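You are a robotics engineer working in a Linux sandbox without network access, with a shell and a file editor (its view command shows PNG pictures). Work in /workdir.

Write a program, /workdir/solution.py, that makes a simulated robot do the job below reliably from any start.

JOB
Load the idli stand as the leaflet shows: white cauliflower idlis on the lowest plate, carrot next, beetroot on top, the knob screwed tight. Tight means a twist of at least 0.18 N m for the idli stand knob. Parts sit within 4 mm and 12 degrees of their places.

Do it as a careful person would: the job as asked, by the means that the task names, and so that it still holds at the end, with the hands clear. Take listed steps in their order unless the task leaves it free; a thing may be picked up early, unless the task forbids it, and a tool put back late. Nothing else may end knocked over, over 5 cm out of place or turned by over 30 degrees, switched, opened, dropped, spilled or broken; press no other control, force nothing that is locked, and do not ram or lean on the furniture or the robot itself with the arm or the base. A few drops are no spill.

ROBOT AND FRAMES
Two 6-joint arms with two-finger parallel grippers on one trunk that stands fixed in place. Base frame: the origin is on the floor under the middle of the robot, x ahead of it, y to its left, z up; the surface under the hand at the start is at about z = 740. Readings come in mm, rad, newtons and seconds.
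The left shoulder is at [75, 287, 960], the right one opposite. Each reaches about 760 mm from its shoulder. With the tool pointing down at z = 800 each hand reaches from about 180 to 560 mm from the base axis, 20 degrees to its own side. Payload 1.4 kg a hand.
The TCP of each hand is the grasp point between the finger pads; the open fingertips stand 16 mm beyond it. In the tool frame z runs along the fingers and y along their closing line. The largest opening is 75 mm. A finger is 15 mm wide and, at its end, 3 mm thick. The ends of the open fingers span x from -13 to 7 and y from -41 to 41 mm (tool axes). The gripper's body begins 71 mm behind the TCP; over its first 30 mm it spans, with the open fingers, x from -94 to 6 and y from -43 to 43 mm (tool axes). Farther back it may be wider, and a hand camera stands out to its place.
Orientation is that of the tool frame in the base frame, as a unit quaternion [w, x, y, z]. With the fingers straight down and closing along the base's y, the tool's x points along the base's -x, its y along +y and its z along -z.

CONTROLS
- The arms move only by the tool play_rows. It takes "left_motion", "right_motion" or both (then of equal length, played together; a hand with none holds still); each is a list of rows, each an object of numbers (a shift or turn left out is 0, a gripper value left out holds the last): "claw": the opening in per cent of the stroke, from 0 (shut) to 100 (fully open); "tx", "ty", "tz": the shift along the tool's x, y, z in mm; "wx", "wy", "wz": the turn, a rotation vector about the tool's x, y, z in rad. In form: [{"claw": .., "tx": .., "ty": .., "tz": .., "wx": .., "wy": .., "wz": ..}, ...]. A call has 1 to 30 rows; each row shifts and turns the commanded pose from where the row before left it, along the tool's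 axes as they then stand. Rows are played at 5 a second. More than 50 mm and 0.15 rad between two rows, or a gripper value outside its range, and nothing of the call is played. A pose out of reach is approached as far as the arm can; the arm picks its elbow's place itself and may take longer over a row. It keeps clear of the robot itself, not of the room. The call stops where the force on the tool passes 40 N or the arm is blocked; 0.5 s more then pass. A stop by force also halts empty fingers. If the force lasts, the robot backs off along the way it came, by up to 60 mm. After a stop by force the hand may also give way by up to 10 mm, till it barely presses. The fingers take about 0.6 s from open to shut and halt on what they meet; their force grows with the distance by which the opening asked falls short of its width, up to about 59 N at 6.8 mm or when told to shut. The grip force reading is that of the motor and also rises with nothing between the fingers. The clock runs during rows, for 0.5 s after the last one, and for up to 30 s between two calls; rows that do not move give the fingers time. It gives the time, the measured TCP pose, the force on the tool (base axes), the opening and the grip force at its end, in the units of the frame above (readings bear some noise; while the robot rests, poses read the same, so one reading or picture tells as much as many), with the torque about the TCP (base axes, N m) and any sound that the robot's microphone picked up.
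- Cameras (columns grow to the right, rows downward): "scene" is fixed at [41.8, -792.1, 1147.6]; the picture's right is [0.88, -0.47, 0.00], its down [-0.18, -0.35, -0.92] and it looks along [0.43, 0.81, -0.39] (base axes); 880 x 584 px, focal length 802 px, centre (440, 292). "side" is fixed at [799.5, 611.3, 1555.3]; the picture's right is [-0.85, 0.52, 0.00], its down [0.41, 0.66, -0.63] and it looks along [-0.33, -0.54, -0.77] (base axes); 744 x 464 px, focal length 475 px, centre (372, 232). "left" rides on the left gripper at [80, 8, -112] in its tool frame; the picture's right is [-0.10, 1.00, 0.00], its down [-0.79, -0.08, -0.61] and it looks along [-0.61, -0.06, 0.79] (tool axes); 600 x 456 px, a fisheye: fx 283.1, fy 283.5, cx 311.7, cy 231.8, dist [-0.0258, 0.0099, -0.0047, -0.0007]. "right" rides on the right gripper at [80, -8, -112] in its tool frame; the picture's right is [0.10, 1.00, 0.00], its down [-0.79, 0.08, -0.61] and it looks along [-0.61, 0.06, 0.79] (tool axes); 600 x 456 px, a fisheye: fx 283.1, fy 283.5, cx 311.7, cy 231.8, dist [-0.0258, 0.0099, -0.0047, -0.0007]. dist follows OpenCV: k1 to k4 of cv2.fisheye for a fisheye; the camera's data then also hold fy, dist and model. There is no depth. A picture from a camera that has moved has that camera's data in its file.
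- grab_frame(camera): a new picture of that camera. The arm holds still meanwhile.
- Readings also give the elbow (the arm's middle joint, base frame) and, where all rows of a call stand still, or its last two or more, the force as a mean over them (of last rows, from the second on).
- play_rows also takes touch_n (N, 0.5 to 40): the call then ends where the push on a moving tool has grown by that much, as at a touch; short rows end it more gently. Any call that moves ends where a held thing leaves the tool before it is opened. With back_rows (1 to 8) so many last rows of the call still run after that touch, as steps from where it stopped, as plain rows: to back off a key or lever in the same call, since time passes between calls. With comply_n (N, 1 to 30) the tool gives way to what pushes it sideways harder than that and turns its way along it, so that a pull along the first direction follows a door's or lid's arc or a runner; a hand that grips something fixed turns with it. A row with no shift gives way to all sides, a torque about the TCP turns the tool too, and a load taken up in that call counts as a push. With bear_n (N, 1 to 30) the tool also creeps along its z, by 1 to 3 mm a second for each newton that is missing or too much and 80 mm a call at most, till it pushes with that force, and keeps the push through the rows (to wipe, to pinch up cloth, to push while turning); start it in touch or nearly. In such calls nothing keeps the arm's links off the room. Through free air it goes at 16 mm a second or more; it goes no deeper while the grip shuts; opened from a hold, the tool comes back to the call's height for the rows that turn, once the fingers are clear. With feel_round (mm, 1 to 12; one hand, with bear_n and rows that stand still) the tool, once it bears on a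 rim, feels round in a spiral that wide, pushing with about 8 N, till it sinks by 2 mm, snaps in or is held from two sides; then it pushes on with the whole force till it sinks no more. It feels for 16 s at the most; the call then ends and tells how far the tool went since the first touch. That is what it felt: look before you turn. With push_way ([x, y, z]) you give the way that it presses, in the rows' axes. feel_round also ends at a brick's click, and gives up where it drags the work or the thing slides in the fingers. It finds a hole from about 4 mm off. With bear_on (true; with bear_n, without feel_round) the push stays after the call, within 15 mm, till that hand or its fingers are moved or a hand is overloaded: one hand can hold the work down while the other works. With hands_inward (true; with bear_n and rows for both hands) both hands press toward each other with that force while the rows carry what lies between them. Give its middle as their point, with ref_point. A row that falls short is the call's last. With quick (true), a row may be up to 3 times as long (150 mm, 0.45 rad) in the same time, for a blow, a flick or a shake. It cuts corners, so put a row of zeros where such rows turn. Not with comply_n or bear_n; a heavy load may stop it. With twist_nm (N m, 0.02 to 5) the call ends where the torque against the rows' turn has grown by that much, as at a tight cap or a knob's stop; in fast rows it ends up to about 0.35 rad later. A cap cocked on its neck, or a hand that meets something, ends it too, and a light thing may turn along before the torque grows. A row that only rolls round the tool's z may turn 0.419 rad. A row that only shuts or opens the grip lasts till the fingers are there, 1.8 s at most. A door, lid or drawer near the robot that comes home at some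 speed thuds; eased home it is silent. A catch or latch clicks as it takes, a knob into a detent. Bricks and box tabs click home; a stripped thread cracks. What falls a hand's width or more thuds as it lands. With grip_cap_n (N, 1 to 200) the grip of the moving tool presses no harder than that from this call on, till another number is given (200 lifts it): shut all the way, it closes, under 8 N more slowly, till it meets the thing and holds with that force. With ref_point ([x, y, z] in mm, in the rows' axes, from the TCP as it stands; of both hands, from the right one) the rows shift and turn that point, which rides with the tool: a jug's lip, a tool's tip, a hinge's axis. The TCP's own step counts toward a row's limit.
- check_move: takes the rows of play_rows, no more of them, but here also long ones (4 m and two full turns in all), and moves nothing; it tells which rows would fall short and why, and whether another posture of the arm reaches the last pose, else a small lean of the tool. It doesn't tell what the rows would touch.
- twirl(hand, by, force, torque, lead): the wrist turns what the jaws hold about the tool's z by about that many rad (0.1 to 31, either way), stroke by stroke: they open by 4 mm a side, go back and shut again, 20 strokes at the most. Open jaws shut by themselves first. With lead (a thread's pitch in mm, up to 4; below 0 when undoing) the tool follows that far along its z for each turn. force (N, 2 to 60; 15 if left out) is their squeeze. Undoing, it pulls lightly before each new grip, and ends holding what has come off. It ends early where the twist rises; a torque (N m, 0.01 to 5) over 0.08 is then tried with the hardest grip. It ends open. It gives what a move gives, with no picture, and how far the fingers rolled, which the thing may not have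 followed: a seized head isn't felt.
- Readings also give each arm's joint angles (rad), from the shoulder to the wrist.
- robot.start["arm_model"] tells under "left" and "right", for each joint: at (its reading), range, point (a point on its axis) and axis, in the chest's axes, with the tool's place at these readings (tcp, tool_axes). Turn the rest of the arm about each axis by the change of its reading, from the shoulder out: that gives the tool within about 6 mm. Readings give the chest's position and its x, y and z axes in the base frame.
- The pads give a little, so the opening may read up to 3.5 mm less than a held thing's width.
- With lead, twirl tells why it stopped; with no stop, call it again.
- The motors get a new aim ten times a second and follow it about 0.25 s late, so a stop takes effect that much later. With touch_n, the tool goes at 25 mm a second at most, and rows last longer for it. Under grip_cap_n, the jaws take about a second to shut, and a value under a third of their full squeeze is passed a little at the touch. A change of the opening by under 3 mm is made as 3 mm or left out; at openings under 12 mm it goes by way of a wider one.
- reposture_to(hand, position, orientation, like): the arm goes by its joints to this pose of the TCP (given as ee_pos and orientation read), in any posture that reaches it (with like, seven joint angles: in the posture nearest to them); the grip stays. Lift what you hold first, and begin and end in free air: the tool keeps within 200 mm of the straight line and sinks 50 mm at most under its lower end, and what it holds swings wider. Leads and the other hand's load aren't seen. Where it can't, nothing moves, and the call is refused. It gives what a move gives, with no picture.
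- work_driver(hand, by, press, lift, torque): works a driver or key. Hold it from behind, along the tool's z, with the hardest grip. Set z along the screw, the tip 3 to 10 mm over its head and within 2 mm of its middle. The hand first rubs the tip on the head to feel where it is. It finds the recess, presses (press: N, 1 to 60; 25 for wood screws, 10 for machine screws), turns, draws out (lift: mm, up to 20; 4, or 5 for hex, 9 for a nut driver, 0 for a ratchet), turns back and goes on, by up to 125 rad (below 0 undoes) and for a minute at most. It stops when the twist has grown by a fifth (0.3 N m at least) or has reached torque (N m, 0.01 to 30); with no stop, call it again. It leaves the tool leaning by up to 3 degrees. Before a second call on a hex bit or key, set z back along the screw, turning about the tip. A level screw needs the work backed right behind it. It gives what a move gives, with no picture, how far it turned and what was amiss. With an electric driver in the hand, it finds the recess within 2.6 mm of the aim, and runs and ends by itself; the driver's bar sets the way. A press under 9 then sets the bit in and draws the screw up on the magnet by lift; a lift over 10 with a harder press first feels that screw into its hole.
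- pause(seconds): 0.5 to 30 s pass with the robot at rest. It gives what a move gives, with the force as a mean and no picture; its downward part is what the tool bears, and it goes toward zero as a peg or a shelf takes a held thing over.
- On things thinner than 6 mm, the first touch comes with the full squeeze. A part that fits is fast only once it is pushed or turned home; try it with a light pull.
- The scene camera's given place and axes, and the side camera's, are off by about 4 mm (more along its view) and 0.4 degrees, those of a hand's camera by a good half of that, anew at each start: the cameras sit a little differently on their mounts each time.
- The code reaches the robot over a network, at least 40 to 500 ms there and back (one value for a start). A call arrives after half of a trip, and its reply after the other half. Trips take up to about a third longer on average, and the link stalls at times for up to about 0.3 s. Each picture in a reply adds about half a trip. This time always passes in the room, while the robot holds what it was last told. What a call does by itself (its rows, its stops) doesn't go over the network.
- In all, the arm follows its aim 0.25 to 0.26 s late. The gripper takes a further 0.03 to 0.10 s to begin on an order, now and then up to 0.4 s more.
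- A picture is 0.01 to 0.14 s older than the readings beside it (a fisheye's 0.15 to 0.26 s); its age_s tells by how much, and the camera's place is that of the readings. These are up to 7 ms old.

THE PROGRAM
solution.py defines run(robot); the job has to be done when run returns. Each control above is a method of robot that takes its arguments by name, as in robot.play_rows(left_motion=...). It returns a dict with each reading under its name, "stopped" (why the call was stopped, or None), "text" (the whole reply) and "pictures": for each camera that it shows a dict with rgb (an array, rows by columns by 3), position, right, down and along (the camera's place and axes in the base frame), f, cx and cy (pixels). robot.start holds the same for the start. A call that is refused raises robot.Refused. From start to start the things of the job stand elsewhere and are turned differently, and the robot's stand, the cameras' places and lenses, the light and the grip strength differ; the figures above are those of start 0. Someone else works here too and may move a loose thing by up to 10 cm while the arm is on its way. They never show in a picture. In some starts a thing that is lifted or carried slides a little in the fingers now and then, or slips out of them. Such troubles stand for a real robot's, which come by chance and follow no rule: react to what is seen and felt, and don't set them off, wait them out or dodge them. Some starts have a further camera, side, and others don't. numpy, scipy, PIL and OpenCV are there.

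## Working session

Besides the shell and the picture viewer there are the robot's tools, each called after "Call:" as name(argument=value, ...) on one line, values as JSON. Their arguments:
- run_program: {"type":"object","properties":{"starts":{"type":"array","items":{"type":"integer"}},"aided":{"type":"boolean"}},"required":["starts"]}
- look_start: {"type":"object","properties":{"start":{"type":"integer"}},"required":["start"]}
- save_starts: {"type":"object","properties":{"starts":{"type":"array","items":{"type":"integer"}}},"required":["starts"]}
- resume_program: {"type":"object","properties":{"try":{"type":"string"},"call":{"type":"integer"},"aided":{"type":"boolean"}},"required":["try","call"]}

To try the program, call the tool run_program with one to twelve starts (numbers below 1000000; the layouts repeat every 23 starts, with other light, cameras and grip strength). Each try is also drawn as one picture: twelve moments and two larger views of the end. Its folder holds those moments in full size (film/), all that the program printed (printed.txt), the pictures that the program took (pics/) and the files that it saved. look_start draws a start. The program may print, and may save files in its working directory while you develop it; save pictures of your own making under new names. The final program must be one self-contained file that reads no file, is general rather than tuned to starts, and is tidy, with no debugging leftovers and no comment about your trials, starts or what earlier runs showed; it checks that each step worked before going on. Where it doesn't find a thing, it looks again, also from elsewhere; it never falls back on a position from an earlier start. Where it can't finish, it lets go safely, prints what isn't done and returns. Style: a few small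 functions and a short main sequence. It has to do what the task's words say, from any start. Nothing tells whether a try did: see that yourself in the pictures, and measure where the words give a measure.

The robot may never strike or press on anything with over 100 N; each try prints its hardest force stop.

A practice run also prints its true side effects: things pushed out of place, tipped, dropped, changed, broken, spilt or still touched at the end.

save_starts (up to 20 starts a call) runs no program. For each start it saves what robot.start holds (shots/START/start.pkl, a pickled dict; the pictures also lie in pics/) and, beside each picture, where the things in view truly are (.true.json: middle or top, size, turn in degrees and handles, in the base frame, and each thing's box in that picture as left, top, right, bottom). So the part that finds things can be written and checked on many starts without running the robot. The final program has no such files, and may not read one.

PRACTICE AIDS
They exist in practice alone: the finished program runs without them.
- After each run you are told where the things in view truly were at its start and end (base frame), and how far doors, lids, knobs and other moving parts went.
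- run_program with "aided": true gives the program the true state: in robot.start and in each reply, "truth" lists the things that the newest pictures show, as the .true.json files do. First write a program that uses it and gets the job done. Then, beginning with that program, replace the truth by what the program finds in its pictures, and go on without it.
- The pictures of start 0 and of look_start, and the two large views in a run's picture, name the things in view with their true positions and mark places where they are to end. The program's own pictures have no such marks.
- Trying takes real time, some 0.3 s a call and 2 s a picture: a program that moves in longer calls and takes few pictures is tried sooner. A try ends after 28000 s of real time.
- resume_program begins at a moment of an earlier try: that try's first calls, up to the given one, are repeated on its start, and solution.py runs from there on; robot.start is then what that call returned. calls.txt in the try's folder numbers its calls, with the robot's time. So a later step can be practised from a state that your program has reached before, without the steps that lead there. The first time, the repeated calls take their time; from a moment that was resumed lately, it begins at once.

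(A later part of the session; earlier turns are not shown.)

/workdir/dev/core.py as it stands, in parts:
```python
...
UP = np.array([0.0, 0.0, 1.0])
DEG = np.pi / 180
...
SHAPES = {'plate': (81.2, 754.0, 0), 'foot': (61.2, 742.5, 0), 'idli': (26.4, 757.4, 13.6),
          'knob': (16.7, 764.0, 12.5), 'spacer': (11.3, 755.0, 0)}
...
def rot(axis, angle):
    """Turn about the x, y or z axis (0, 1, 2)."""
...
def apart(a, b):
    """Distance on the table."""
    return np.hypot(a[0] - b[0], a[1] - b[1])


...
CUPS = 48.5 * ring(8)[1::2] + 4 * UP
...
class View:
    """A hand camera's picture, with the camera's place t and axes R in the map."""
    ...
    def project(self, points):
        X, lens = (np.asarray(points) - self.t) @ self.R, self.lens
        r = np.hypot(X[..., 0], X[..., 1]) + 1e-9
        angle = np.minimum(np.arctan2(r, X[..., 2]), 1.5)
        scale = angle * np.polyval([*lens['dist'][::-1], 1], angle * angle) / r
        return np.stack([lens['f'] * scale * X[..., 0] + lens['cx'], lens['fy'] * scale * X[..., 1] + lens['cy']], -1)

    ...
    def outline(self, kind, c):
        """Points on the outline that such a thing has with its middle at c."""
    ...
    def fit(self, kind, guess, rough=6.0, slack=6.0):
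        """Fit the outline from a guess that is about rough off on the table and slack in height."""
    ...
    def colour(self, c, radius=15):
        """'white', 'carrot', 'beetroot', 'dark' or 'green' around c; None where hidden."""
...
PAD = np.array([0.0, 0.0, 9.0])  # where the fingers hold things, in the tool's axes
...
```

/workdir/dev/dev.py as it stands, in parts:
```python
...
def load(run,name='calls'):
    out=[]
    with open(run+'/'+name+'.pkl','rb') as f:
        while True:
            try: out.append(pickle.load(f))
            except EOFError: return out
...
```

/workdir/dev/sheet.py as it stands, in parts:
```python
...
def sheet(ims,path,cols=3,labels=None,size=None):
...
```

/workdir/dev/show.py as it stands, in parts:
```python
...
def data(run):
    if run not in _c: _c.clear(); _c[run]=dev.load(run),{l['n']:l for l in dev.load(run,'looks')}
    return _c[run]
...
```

View /workdir/tmp/a.png

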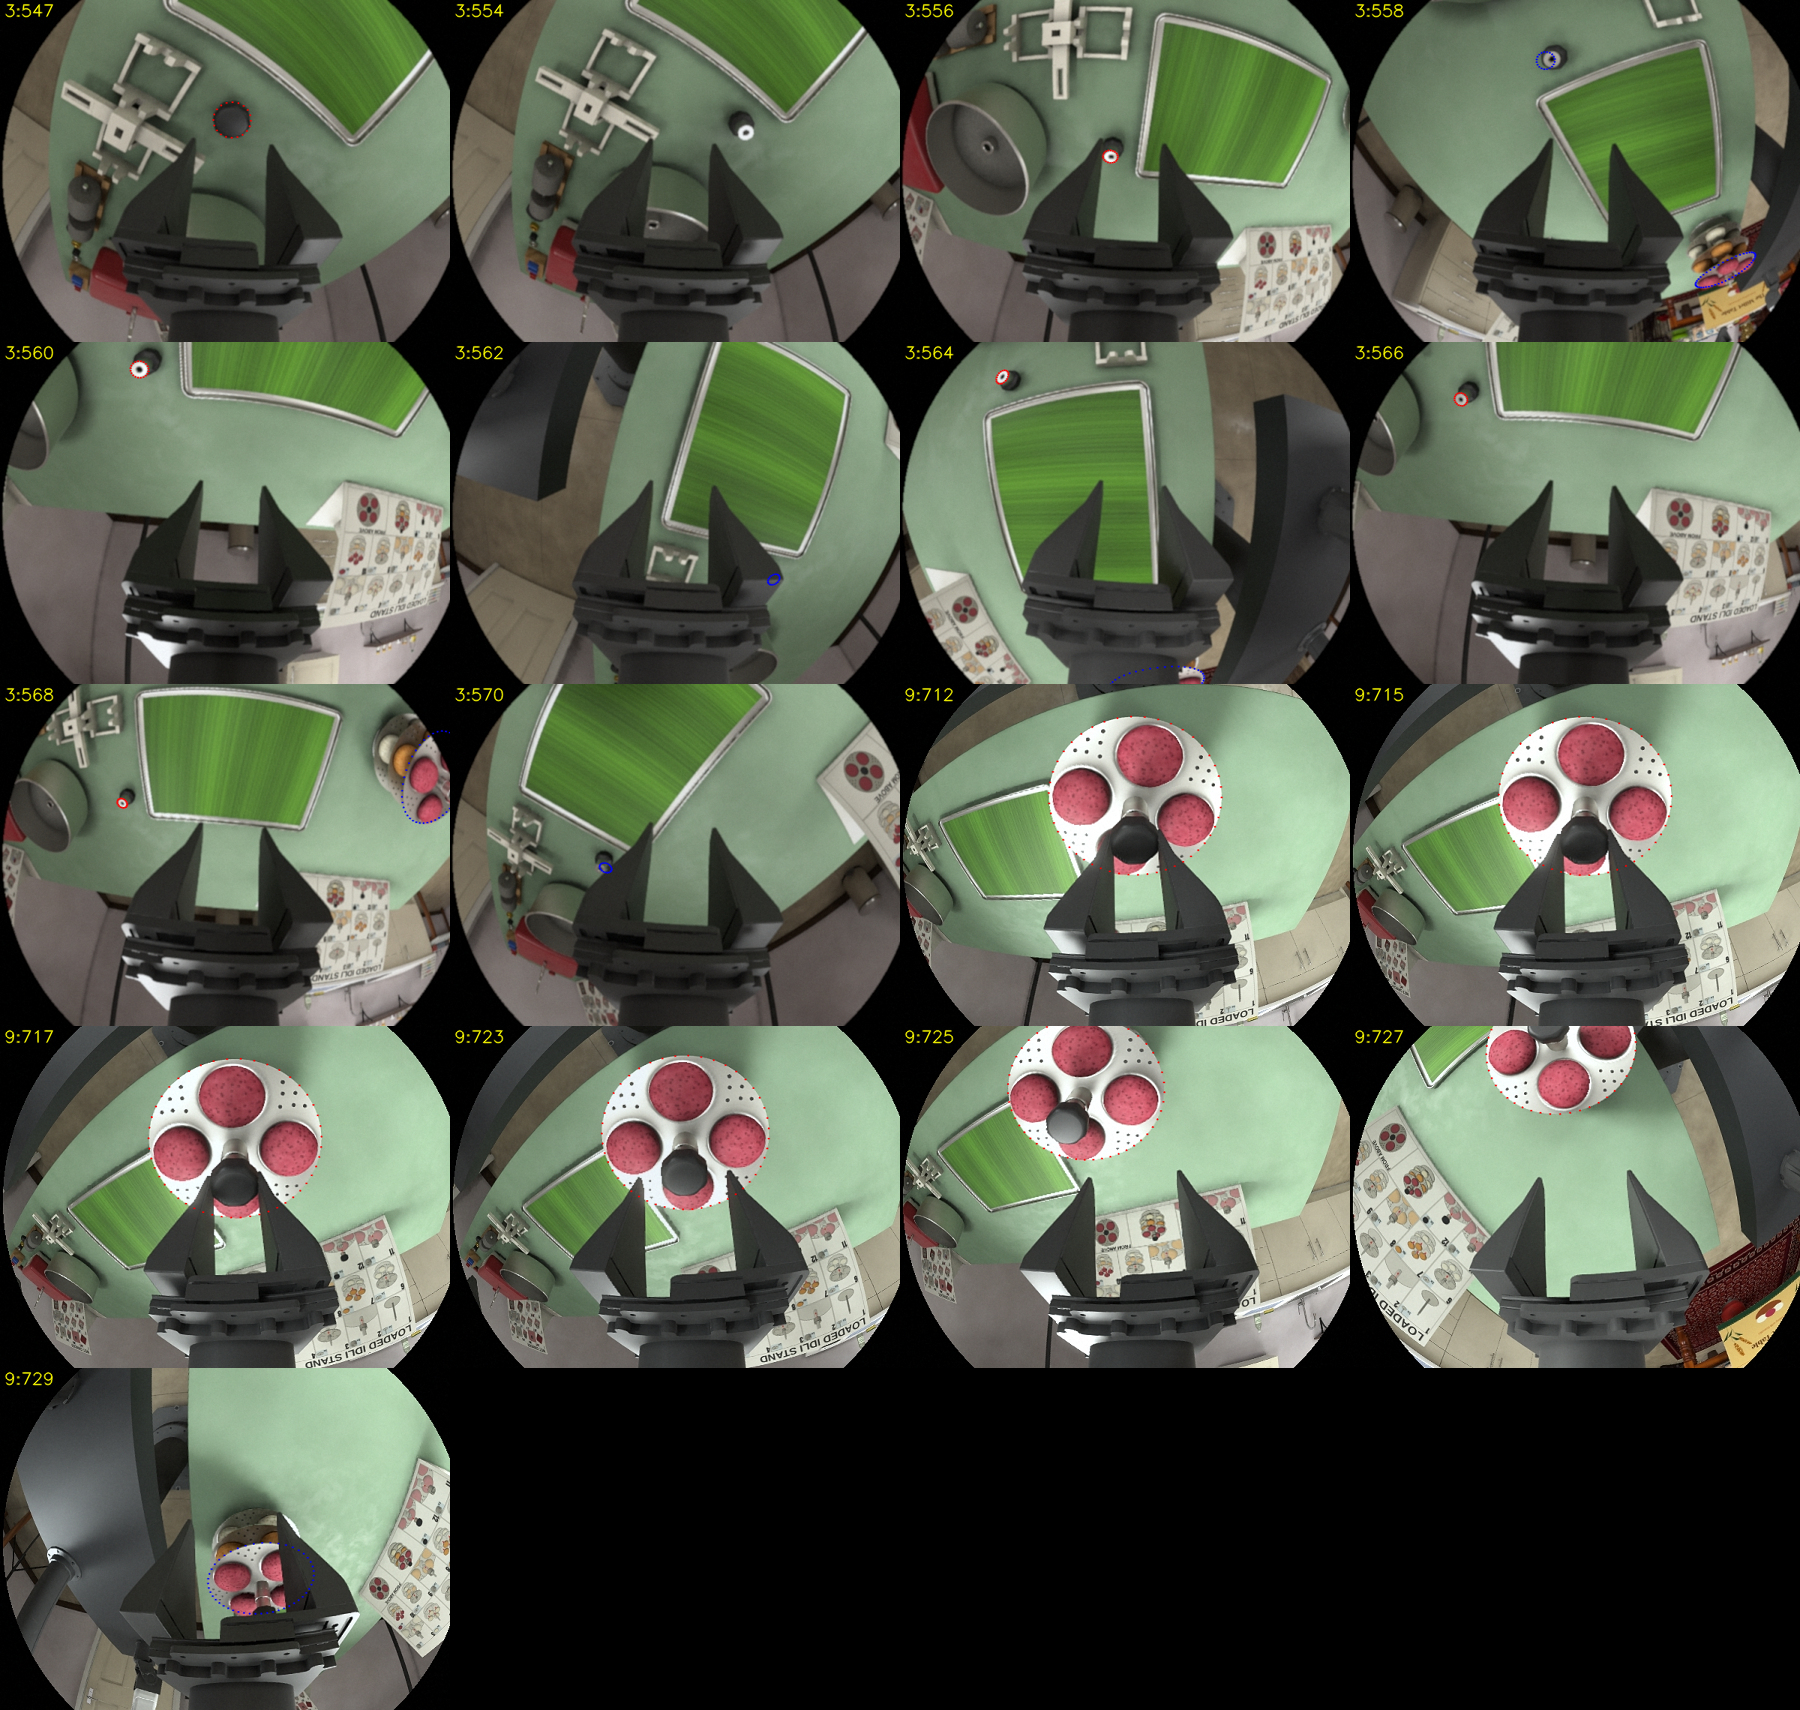

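```bash
cd /workdir && f() { awk -v a=$2 -v b=$3 '$1>=a && $1<=b' runs/013_start$1/log.txt | grep -v -E "TEXT.*stops so far: [0-9]+\]|settle|TRUE|TEXT" | sed -E 's/ local .*//' | cut -c1-${4:-110}; }; f 3 206 222; echo; f 3 366 384; echo; f 3 464 482; python3 - <<'E'
import sys; sys.path.insert(0,'/workdir/tmp')
from ba import *
L=dev.load('/workdir/runs/013_start3')
for n in(211,372,470,550):
    for k in(n-3,n-2,n-1,n): print(k,L[k]['name'],L[k]['r'].get('t'),L[k]['r'].get('right_ee_pos'),L[k]['r'].get('right_finger_gap'),len(L[k]['kw'].get('right_motion',[])))
for i in (0,1,3,5,6,7,8,9,10):
    L=dev.load(f'/workdir/runs/013_start{i}'); seen={}
    for e in L:
        tr=e['r'].get('truth'); tr=tr['things'] if isinstance(tr,dict) else tr
        if tr and any('foot' in t['name'] for t in tr): last=tr
    ft=[t for t in last if 'foot' in t['name']][0]; out=[]
    P=[t for t in last if 'plate' in t['name'] and t['centre'][2]>770]
    for t in last:
        if 'small' in t['name'] and t['centre'][2]>775:
            p=min(P,key=lambda p:abs(p['centre'][2]+4-t['centre'][2])); cups=np.array(p['centre'])+CUPS@rot(2,p['yaw']*DEG).T
            d=cups-t['centre']; d=d[np.linalg.norm(d,axis=1).argmin()]; out.append(f"{np.linalg.norm(d):.1f}/{min(t['tilt'],180-t['tilt']):.0f}")
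    print(i,'yaw',[round((p['yaw']-ft['yaw']+45)%90-45) for p in P],'tilt',[p['tilt'] for p in P],' '.join(out))
E
```

```text
 207   look 56 right [ 491.1 -343.   814.1] iiiiiiis 17
 211  gripped white 49.50 [-0.9 -0.5 -1.4]
 211 STOPPED stopped in row 4 (right hand): the held thing left the tool; the commanded pose is now the measur
 213 TROUBLE white the idli slipped out of the fingers
 216   look 57 right [ 496.1 -339.3  866.1] iiiiiisI 17
 216  missing {'white': 1}
 216   travel right [ 490. -330.  930.] spare 62.90 1 ends 87.90
 218   look 58 right [ 489.  -329.9  929. ] piiiii 17
 218  grip white [ 491.1 -340.8  757.4] [right [130.   0. 330.]] 6.43
 219   travel right [ 491.1 -340.8  814.5] spare 11.97 1 ends 36.97
 221   look 59 right [ 491.5 -340.9  813.9] iiiiiiik 17

 366   look 93 right [ 347.6 -415.1  813.4] iiik 10
 370  gripped carrot 50.20 [-0.5  0.   0.1]
 372   look 94 right [ 348.8 -417.8  815.2] ik 9
 372   travel right [264.3 -11.  865. ] spare -5.23 5 ends 10.27
 372 STOPPED stopped in row 2 (right hand): the held thing left the tool; the commanded pose is now the measur
 374 TROUBLE carrot the idli slipped out of the fingers
 377   look 95 right [ 356.  -420.5  916. ] iiksI 10
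 377  missing {'carrot': 1}
 377   travel right [ 300. -380.  890.] spare 61.51 1 ends 89.30
 379   look 96 right [ 300.2 -379.7  889.9] iiiiis 10
 379  grip carrot [ 340.5 -413.1  757.3] [right [250. -10. 320.]] 6.12
 380   travel right [ 340.5 -413.1  814.4] spare 8.30 1 ends 35.89
 382   look 97 right [ 340.2 -412.4  814.2] iiik 10

 464   look 116 right [ 492.2 -266.2  813. ] i 6
 468  gripped beetroot 50.50 [ 0.1 -0.6 -0.8]
 470   look 117 right [ 490.4 -268.6  811.8]  5
 470   travel right [360.6  -3.1 908.3] spare 0.95 2 ends 10.40
 470 STOPPED stopped in row 6 (right hand): the held thing left the tool; the commanded pose is now the measur
 472 TROUBLE beetroot the idli slipped out of the fingers
 475   look 118 right [ 456.6 -150.9  916.1] I 6
 475  missing {'beetroot': 1}
 475   travel right [ 470. -110.  965.] spare 85.72 1 ends 110.72
 477   look 119 right [ 468.4 -111.3  963.6] is 6
 477  grip beetroot [ 497.4 -261.1  757.4] [right [230. -10. 230.]] 5.26
 478   travel right [ 497.4 -261.1  814.5] spare 10.92 1 ends 35.92
 480   look 120 right [ 497.9 -260.6  813.3] i 6
 482  gripped beetroot 50.20 [ 0.5 -1.1 -0.5]
208 play_rows 264.3 [494.5, -340.0, 771.1] 63.7 2
209 play_rows 265.3 [491.8, -340.6, 772.4] 63.7 2
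210 play_rows 267.1 [491.9, -340.4, 772.4] 49.5 1
211 play_rows 269.1 [494.0, -338.7, 831.9] 38.0 4
369 play_rows 477.6 [343.8, -420.7, 773.1] 50.2 1
370 play_rows 478.8 [347.2, -421.7, 829.0] 50.2 3
371 grab_frame None None None 0
372 play_rows 481.0 [354.9, -425.0, 880.8] 27.7 24
467 play_rows 605.0 [490.8, -269.0, 771.6] 50.5 1
468 play_rows 606.3 [487.4, -267.5, 824.4] 50.5 4
469 grab_frame None None None 0
470 play_rows 609.6 [454.2, -148.4, 883.9] 22.8 12
547 grab_frame None None None 0
548 play_rows 710.1 [405.2, -523.9, 778.4] 50.2 3
549 play_rows 711.5 [404.7, -523.7, 777.4] 30.7 1
550 play_rows 712.9 [408.3, -523.8, 835.0] 0.0 4
0 yaw [0, 1, 0] tilt [0, 0, 0] 1.1/1 1.1/2 1.1/3 0.6/1 0.8/2 0.5/2 0.8/2 1.3/3 0.6/2
1 yaw [5, 2] tilt [0, 0] 0.6/1 0.4/3 1.2/1 0.6/2 0.2/3 0.2/2 1.2/3 0.2/3
3 yaw [0, 0, 0] tilt [0, 0, 0] 0.4/1 1.4/3 1.4/2 0.7/2 0.8/2 0.4/3 1.9/2 0.4/3 0.8/2
5 yaw [1, 1, 1] tilt [0, 0, 0] 0.8/2 0.3/1 0.8/2 0.8/1 1.4/3 0.8/3 1.4/3 0.8/1 2.1/3
6 yaw [-1, -1] tilt [0, 1] 1.8/3 1.9/2 1.7/3 0.8/1 1.2/2 0.8/4
7 yaw [-1] tilt [0] 1.0/3 2.8/4 4.5/9
8 yaw [-2, 0, 0] tilt [0, 0, 0] 0.3/3 0.3/2 0.8/2 0.3/1 0.2/2 0.2/3 1.2/3 0.8/3 1.2/3
9 yaw [0, -2, -1] tilt [0, 0, 0] 0.6/3 0.6/3 0.4/0 0.4/2 1.1/3 1.2/3 1.2/2 0.5/2 1.0/3
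10 yaw [-4, 7, 7] tilt [0, 0, 0] 4.2/9 1.0/3 1.0/2 1.9/4 1.1/2 0.4/2 0.4/3 0.6/2 1.6/2
```

```bash
cd /workdir && cat > tmp/cuperr.py <<'E'
import sys; sys.path.insert(0,'/workdir/tmp')
from ba import *
L=dev.load('/workdir/runs/'+sys.argv[1]); prev=None
for n,e in enumerate(L):
    tr=e['r'].get('truth'); tr=tr['things'] if isinstance(tr,dict) else tr
    if not tr: continue
    P=[t for t in tr if 'plate' in t['name'] and t['centre'][2]>770 and t['tilt']<3]; out=[]
    for t in tr:
        if 'small' in t['name'] and P:
            p=min(P,key=lambda p:abs(p['centre'][2]+4-t['centre'][2])); cups=np.array(p['centre'])+CUPS@rot(2,p['yaw']*DEG).T
            d=cups-t['centre']; d=d[np.linalg.norm(d,axis=1).argmin()]
            if np.linalg.norm(d)<12: out.append((round(np.linalg.norm(d),1),round(min(t['tilt'],180-t['tilt']))))
    s=(' '.join(f'{a}/{b}' for a,b in out),[np.r_[p['centre'][:2],p['yaw']].round().tolist() for p in P[:1]])
    if out and s!=prev and int(sys.argv[2])<=n<=int(sys.argv[3]): print(n,e['name'],*s)
    prev=s
E
python3 tmp/cuperr.py 013_start10 140 300; grep -E "in cup|gripped" runs/013_start10/log.txt | awk '$1>140 && $1<260'; echo; python3 tmp/cuperr.py 013_start7 200 320
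```

```text
151 play_rows 5.4/0 [[347.0, 69.0, 50.0]]
152 play_rows 3.9/4 [[347.0, 69.0, 51.0]]
153 play_rows 3.0/4 [[347.0, 69.0, 51.0]]
155 play_rows 1.8/3 [[347.0, 69.0, 50.0]]
156 play_rows 1.0/3 [[347.0, 69.0, 51.0]]
170 play_rows 1.0/3 6.0/1 [[347.0, 69.0, 51.0]]
171 play_rows 1.6/3 3.1/1 [[347.0, 69.0, 51.0]]
172 play_rows 1.0/3 2.2/1 [[347.0, 69.0, 51.0]]
173 play_rows 1.0/3 2.7/1 [[347.0, 69.0, 51.0]]
174 play_rows 1.0/3 2.9/1 [[347.0, 69.0, 51.0]]
176 play_rows 1.3/3 1.0/4 [[347.0, 68.0, 51.0]]
188 play_rows 1.3/3 1.0/4 6.3/0 [[347.0, 68.0, 51.0]]
189 play_rows 1.0/3 1.2/2 3.5/0 [[347.0, 69.0, 51.0]]
191 play_rows 0.6/3 0.6/2 1.4/2 [[347.0, 68.0, 55.0]]
197 play_rows 0.6/3 0.6/3 [[347.0, 68.0, 55.0]]
201 play_rows 0.6/3 0.6/3 5.2/2 [[347.0, 68.0, 55.0]]
202 play_rows 0.5/3 0.8/2 0.7/1 [[347.0, 68.0, 56.0]]
203 play_rows 0.5/3 0.5/3 1.2/1 [[347.0, 68.0, 56.0]]
204 play_rows 0.5/3 0.5/3 1.3/1 [[347.0, 68.0, 56.0]]
205 play_rows 0.5/3 0.8/3 1.3/1 [[347.0, 68.0, 56.0]]
206 play_rows 0.5/3 0.8/2 0.8/2 [[347.0, 68.0, 56.0]]
210 play_rows 1.1/3 0.6/2 1.4/2 [[347.0, 68.0, 55.0]]
211 play_rows 4.9/11 2.1/4 5.0/7 [[347.0, 68.0, 49.0]]
212 play_rows 5.1/11 1.6/4 [[347.0, 68.0, 48.0]]
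216 play_rows 5.1/11 1.6/4 7.5/7 [[347.0, 68.0, 48.0]]
217 play_rows 5.9/11 1.0/4 4.0/7 [[347.0, 68.0, 46.0]]
218 play_rows 5.9/11 1.0/4 4.6/8 [[347.0, 68.0, 46.0]]
219 play_rows 5.9/11 1.9/4 4.6/8 [[347.0, 68.0, 46.0]]
220 play_rows 5.1/11 1.0/4 2.9/6 [[347.0, 68.0, 46.0]]
221 play_rows 5.1/11 1.0/4 2.1/5 [[347.0, 68.0, 46.0]]
233 play_rows 5.1/11 1.0/4 5.4/0 2.1/5 [[347.0, 68.0, 46.0]]
234 play_rows 4.6/11 1.9/4 2.2/0 2.1/5 [[347.0, 68.0, 46.0]]
235 play_rows 4.6/11 1.9/4 2.2/0 1.8/5 [[347.0, 68.0, 46.0]]
236 play_rows 4.6/11 1.9/4 1.0/3 1.8/5 [[347.0, 68.0, 46.0]]
251 play_rows 5.4/11 1.9/4 1.0/3 2.1/5 [[347.0, 68.0, 46.0]]
252 play_rows 4.6/10 1.9/3 1.0/3 2.1/5 [[347.0, 68.0, 46.0]]
253 play_rows 5.4/10 1.9/3 1.0/3 2.1/5 [[347.0, 68.0, 46.0]]
254 play_rows 4.6/11 1.9/3 1.0/3 2.1/5 [[347.0, 68.0, 46.0]]
277 play_rows 5.4/10 1.9/3 1.0/3 2.1/5 [[347.0, 68.0, 46.0]]
295 play_rows 5.4/10 1.9/3 1.0/3 2.1/5 3.5/0 [[347.0, 68.0, 46.0]]
296 play_rows 4.6/10 1.9/3 1.0/3 2.1/5 2.0/4 [[347.0, 68.0, 46.0]]
297 play_rows 4.6/10 1.9/3 1.0/3 2.1/5 1.4/4 [[347.0, 68.0, 46.0]]
298 play_rows 4.6/10 1.9/3 1.0/3 2.1/5 1.5/4 [[347.0, 68.0, 46.0]]
299 play_rows 5.4/10 1.9/3 1.0/3 2.1/5 2.0/4 [[347.0, 68.0, 46.0]]
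 147  gripped white 48.80 [-2.4 -0.5 -2.7]
 158  in cup [-0.4 -0.9  0. ] 0.74
 166  gripped white 49.20 [ 2.5 -0.2  0.2]
 179  in cup [-0.8 -0.1  0. ] 0.61
 184  gripped white 49.20 [-1.2 -1.3 -2.7]
 194  in cup [1.1 3.7 0. ] 0.65
 197  gripped white 49.50 [-2.4 -2.5  0.5]
 209  in cup [3.8 1.  0. ] 0.56
 212  gripped white 48.80 [-0.  -0.6 -0.7]
 223  in cup [-0.3 -0.4  0. ] 0.69
 229  gripped white 49.20 [0.6 0.6 0.2]
 239  in cup [1.8 0.5 0. ] 0.51
 244  gripped spacer 21.80 [-1.6 -1.2 -1.2]

212 play_rows 5.0/1 [[294.0, -96.0, -128.0]]
214 play_rows 2.4/5 [[294.0, -96.0, -128.0]]
219 play_rows 2.6/5 [[294.0, -96.0, -128.0]]
224 play_rows 4.7/5 [[294.0, -96.0, -128.0]]
225 play_rows 6.8/5 [[294.0, -96.0, -128.0]]
226 play_rows 5.5/5 [[294.0, -96.0, -128.0]]
227 play_rows 2.6/7 [[295.0, -96.0, -128.0]]
228 play_rows 2.6/6 [[295.0, -96.0, -128.0]]
240 play_rows 2.6/6 7.8/1 [[295.0, -96.0, -128.0]]
241 play_rows 2.4/6 3.5/0 [[295.0, -96.0, -128.0]]
242 play_rows 2.4/5 3.5/0 [[295.0, -96.0, -128.0]]
243 play_rows 2.1/4 3.5/0 [[295.0, -96.0, -128.0]]
244 play_rows 1.3/3 4.5/0 [[295.0, -96.0, -127.0]]
246 play_rows 1.3/3 3.0/4 [[295.0, -96.0, -127.0]]
260 play_rows 1.1/3 1.9/4 2.3/1 [[295.0, -96.0, -128.0]]
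261 play_rows 1.1/3 1.9/4 2.8/1 [[295.0, -96.0, -128.0]]
262 play_rows 0.2/3 1.9/4 2.8/1 [[295.0, -96.0, -128.0]]
263 play_rows 1.1/3 2.9/5 1.3/2 [[294.0, -96.0, -128.0]]
270 play_rows 1.1/3 2.9/4 0.9/2 [[294.0, -96.0, -128.0]]
271 play_rows 1.4/3 1.9/4 [[295.0, -96.0, -128.0]]
275 play_rows 1.1/2 2.1/3 4.0/2 [[295.0, -96.0, -128.0]]
277 play_rows 0.2/2 2.1/3 4.0/2 [[295.0, -96.0, -128.0]]
278 play_rows 1.0/2 1.8/3 3.4/2 [[295.0, -96.0, -129.0]]
279 play_rows 1.9/3 2.8/4 2.9/6 [[294.0, -96.0, -129.0]]
285 play_rows 1.0/3 1.8/3 [[295.0, -96.0, -129.0]]
289 play_rows 1.0/2 1.8/3 5.8/5 [[295.0, -96.0, -129.0]]
290 play_rows 0.2/2 1.8/3 5.8/5 [[295.0, -96.0, -129.0]]
291 play_rows 1.0/3 2.8/4 4.5/9 [[294.0, -96.0, -129.0]]
```

```bash
cd /workdir && cat > tmp/hovers.py <<'E'
import sys; sys.path.insert(0,'/workdir/dev')
from show import *
import pickle,glob
out=[]
for run in sorted(glob.glob('/workdir/runs/'+sys.argv[1]+'_start*')):
    if run.endswith('start4'): continue
    L,K=data(run); last=None
    for n,l in K.items():
        p=l['pose'][0]
        for name,kind,c,seen,k in l['things']:
            keep=l['hull'] is None and apart(c,p)<9 and k>=1 and c[2]<770 or kind=='knob' and k>2 and n%5==0 and apart(c,l['t'])<1.5*(l['t'][2]-740)
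            if keep and (last is None or np.linalg.norm(l['q']-last)>0.05):
                last=l['q']; e=L[n]; out.append((run[-2:].strip('t')+':'+str(n),e['r']['pictures'][e['kw']['camera']],l,name,kind,c,seen))
pickle.dump(out,open('/workdir/tmp/hovers.pkl','wb')); print(len(out))
E
python3 tmp/hovers.py 013
cat > tmp/t_hov.py <<'E'
import sys; sys.path.insert(0,'/workdir/dev')
from show import *
import pickle
H=pickle.load(open('/workdir/tmp/hovers.pkl','rb')); ims=[];lab=[];res={}
for tag,p,l,name,kind,c,seen in H:
    if kind not in sys.argv[1].split(','): continue
    t,R=l['mount']; v=View(dict(p,rgb=cv2.imdecode(p['rgb'],1)),(t+PAD,R),l['gap'],None if l['hull'] is None else l['hull']+PAD); v.t,v.R=l['t'],l['R']
    c=np.r_[c[:2],SHAPES[kind][1]]
    s=v.fit(kind,c,4+0.08*SHAPES[kind][0],6); hov=apart(c,l['pose'][0])<9
    col=s and v.colour(s.c + UP * SHAPES[kind][2] * 0.6, 0.6 * SHAPES[kind][0])
    if s and (hov or s.seen>.9): res.setdefault(kind,[]).append(np.r_[s.quality,s.seen,s.c-c])
    if (hov or s and s.seen>.9) and (not s or s.quality<0.8 or s.seen<.55 or abs(s.c[2]-c[2])>6 or kind=='knob' and (hov or col!='dark')):
        P=v.project(v.outline(kind,s.c if s else c)); m=P.mean(0); k=140/max(np.ptp(P,axis=0).max(),30)*(1.5 if kind in('foot','plate') else 1); M=np.array([[k,0,150-k*m[0]],[0,k,150-k*m[1]]])
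        im=cv2.warpAffine(v.lens['rgb'],M,(300,300),flags=cv2.INTER_CUBIC)
        for q in P: cv2.circle(im,tuple(np.int32(M@np.r_[q,1])),1,(255,0,0),-1)
        ims.append(im); lab.append(f'{tag} '+(f'q{s.quality:.2f} s{s.seen:.2f} dz{s.c[2]-c[2]:.0f} {col}' if s else 'none'))
for k,r in res.items(): r=np.array(r); print(k,len(r),'median',np.median(r,0).round(2).tolist(),'5%',np.percentile(r,5,0).round(2).tolist(),'95%',np.percentile(r,95,0).round(2).tolist())
print(len(ims)); sheet(ims[:36],'/workdir/tmp/a.png',6,lab)
E
python3 tmp/t_hov.py knob,spacer,foot,idli,plate
```

```text
502
knob 86 median [0.98, 1.0, -1.85, 0.53, 4.12] 5% [0.81, 1.0, -4.66, -3.18, 1.46] 95% [1.0, 1.0, 0.32, 4.82, 9.6]
spacer 81 median [1.0, 1.0, 0.15, 0.04, -1.49] 5% [0.62, 1.0, -1.43, -1.02, -3.79] 95% [1.0, 1.0, 0.84, 2.46, 0.31]
foot 36 median [0.95, 0.61, 0.03, -0.01, -0.2] 5% [0.91, 0.57, -0.21, -0.54, -1.33] 95% [1.0, 0.77, 0.71, 0.46, 0.89]
plate 71 median [1.0, 0.73, -0.01, 0.0, -0.2] 5% [1.0, 0.63, -0.13, -0.12, -0.83] 95% [1.0, 0.77, 0.12, 0.2, 0.29]
idli 172 median [1.0, 1.0, 0.27, -0.34, -0.38] 5% [0.65, 1.0, -0.79, -0.8, -2.97] 95% [1.0, 1.0, 1.04, 0.96, 1.61]
73
```

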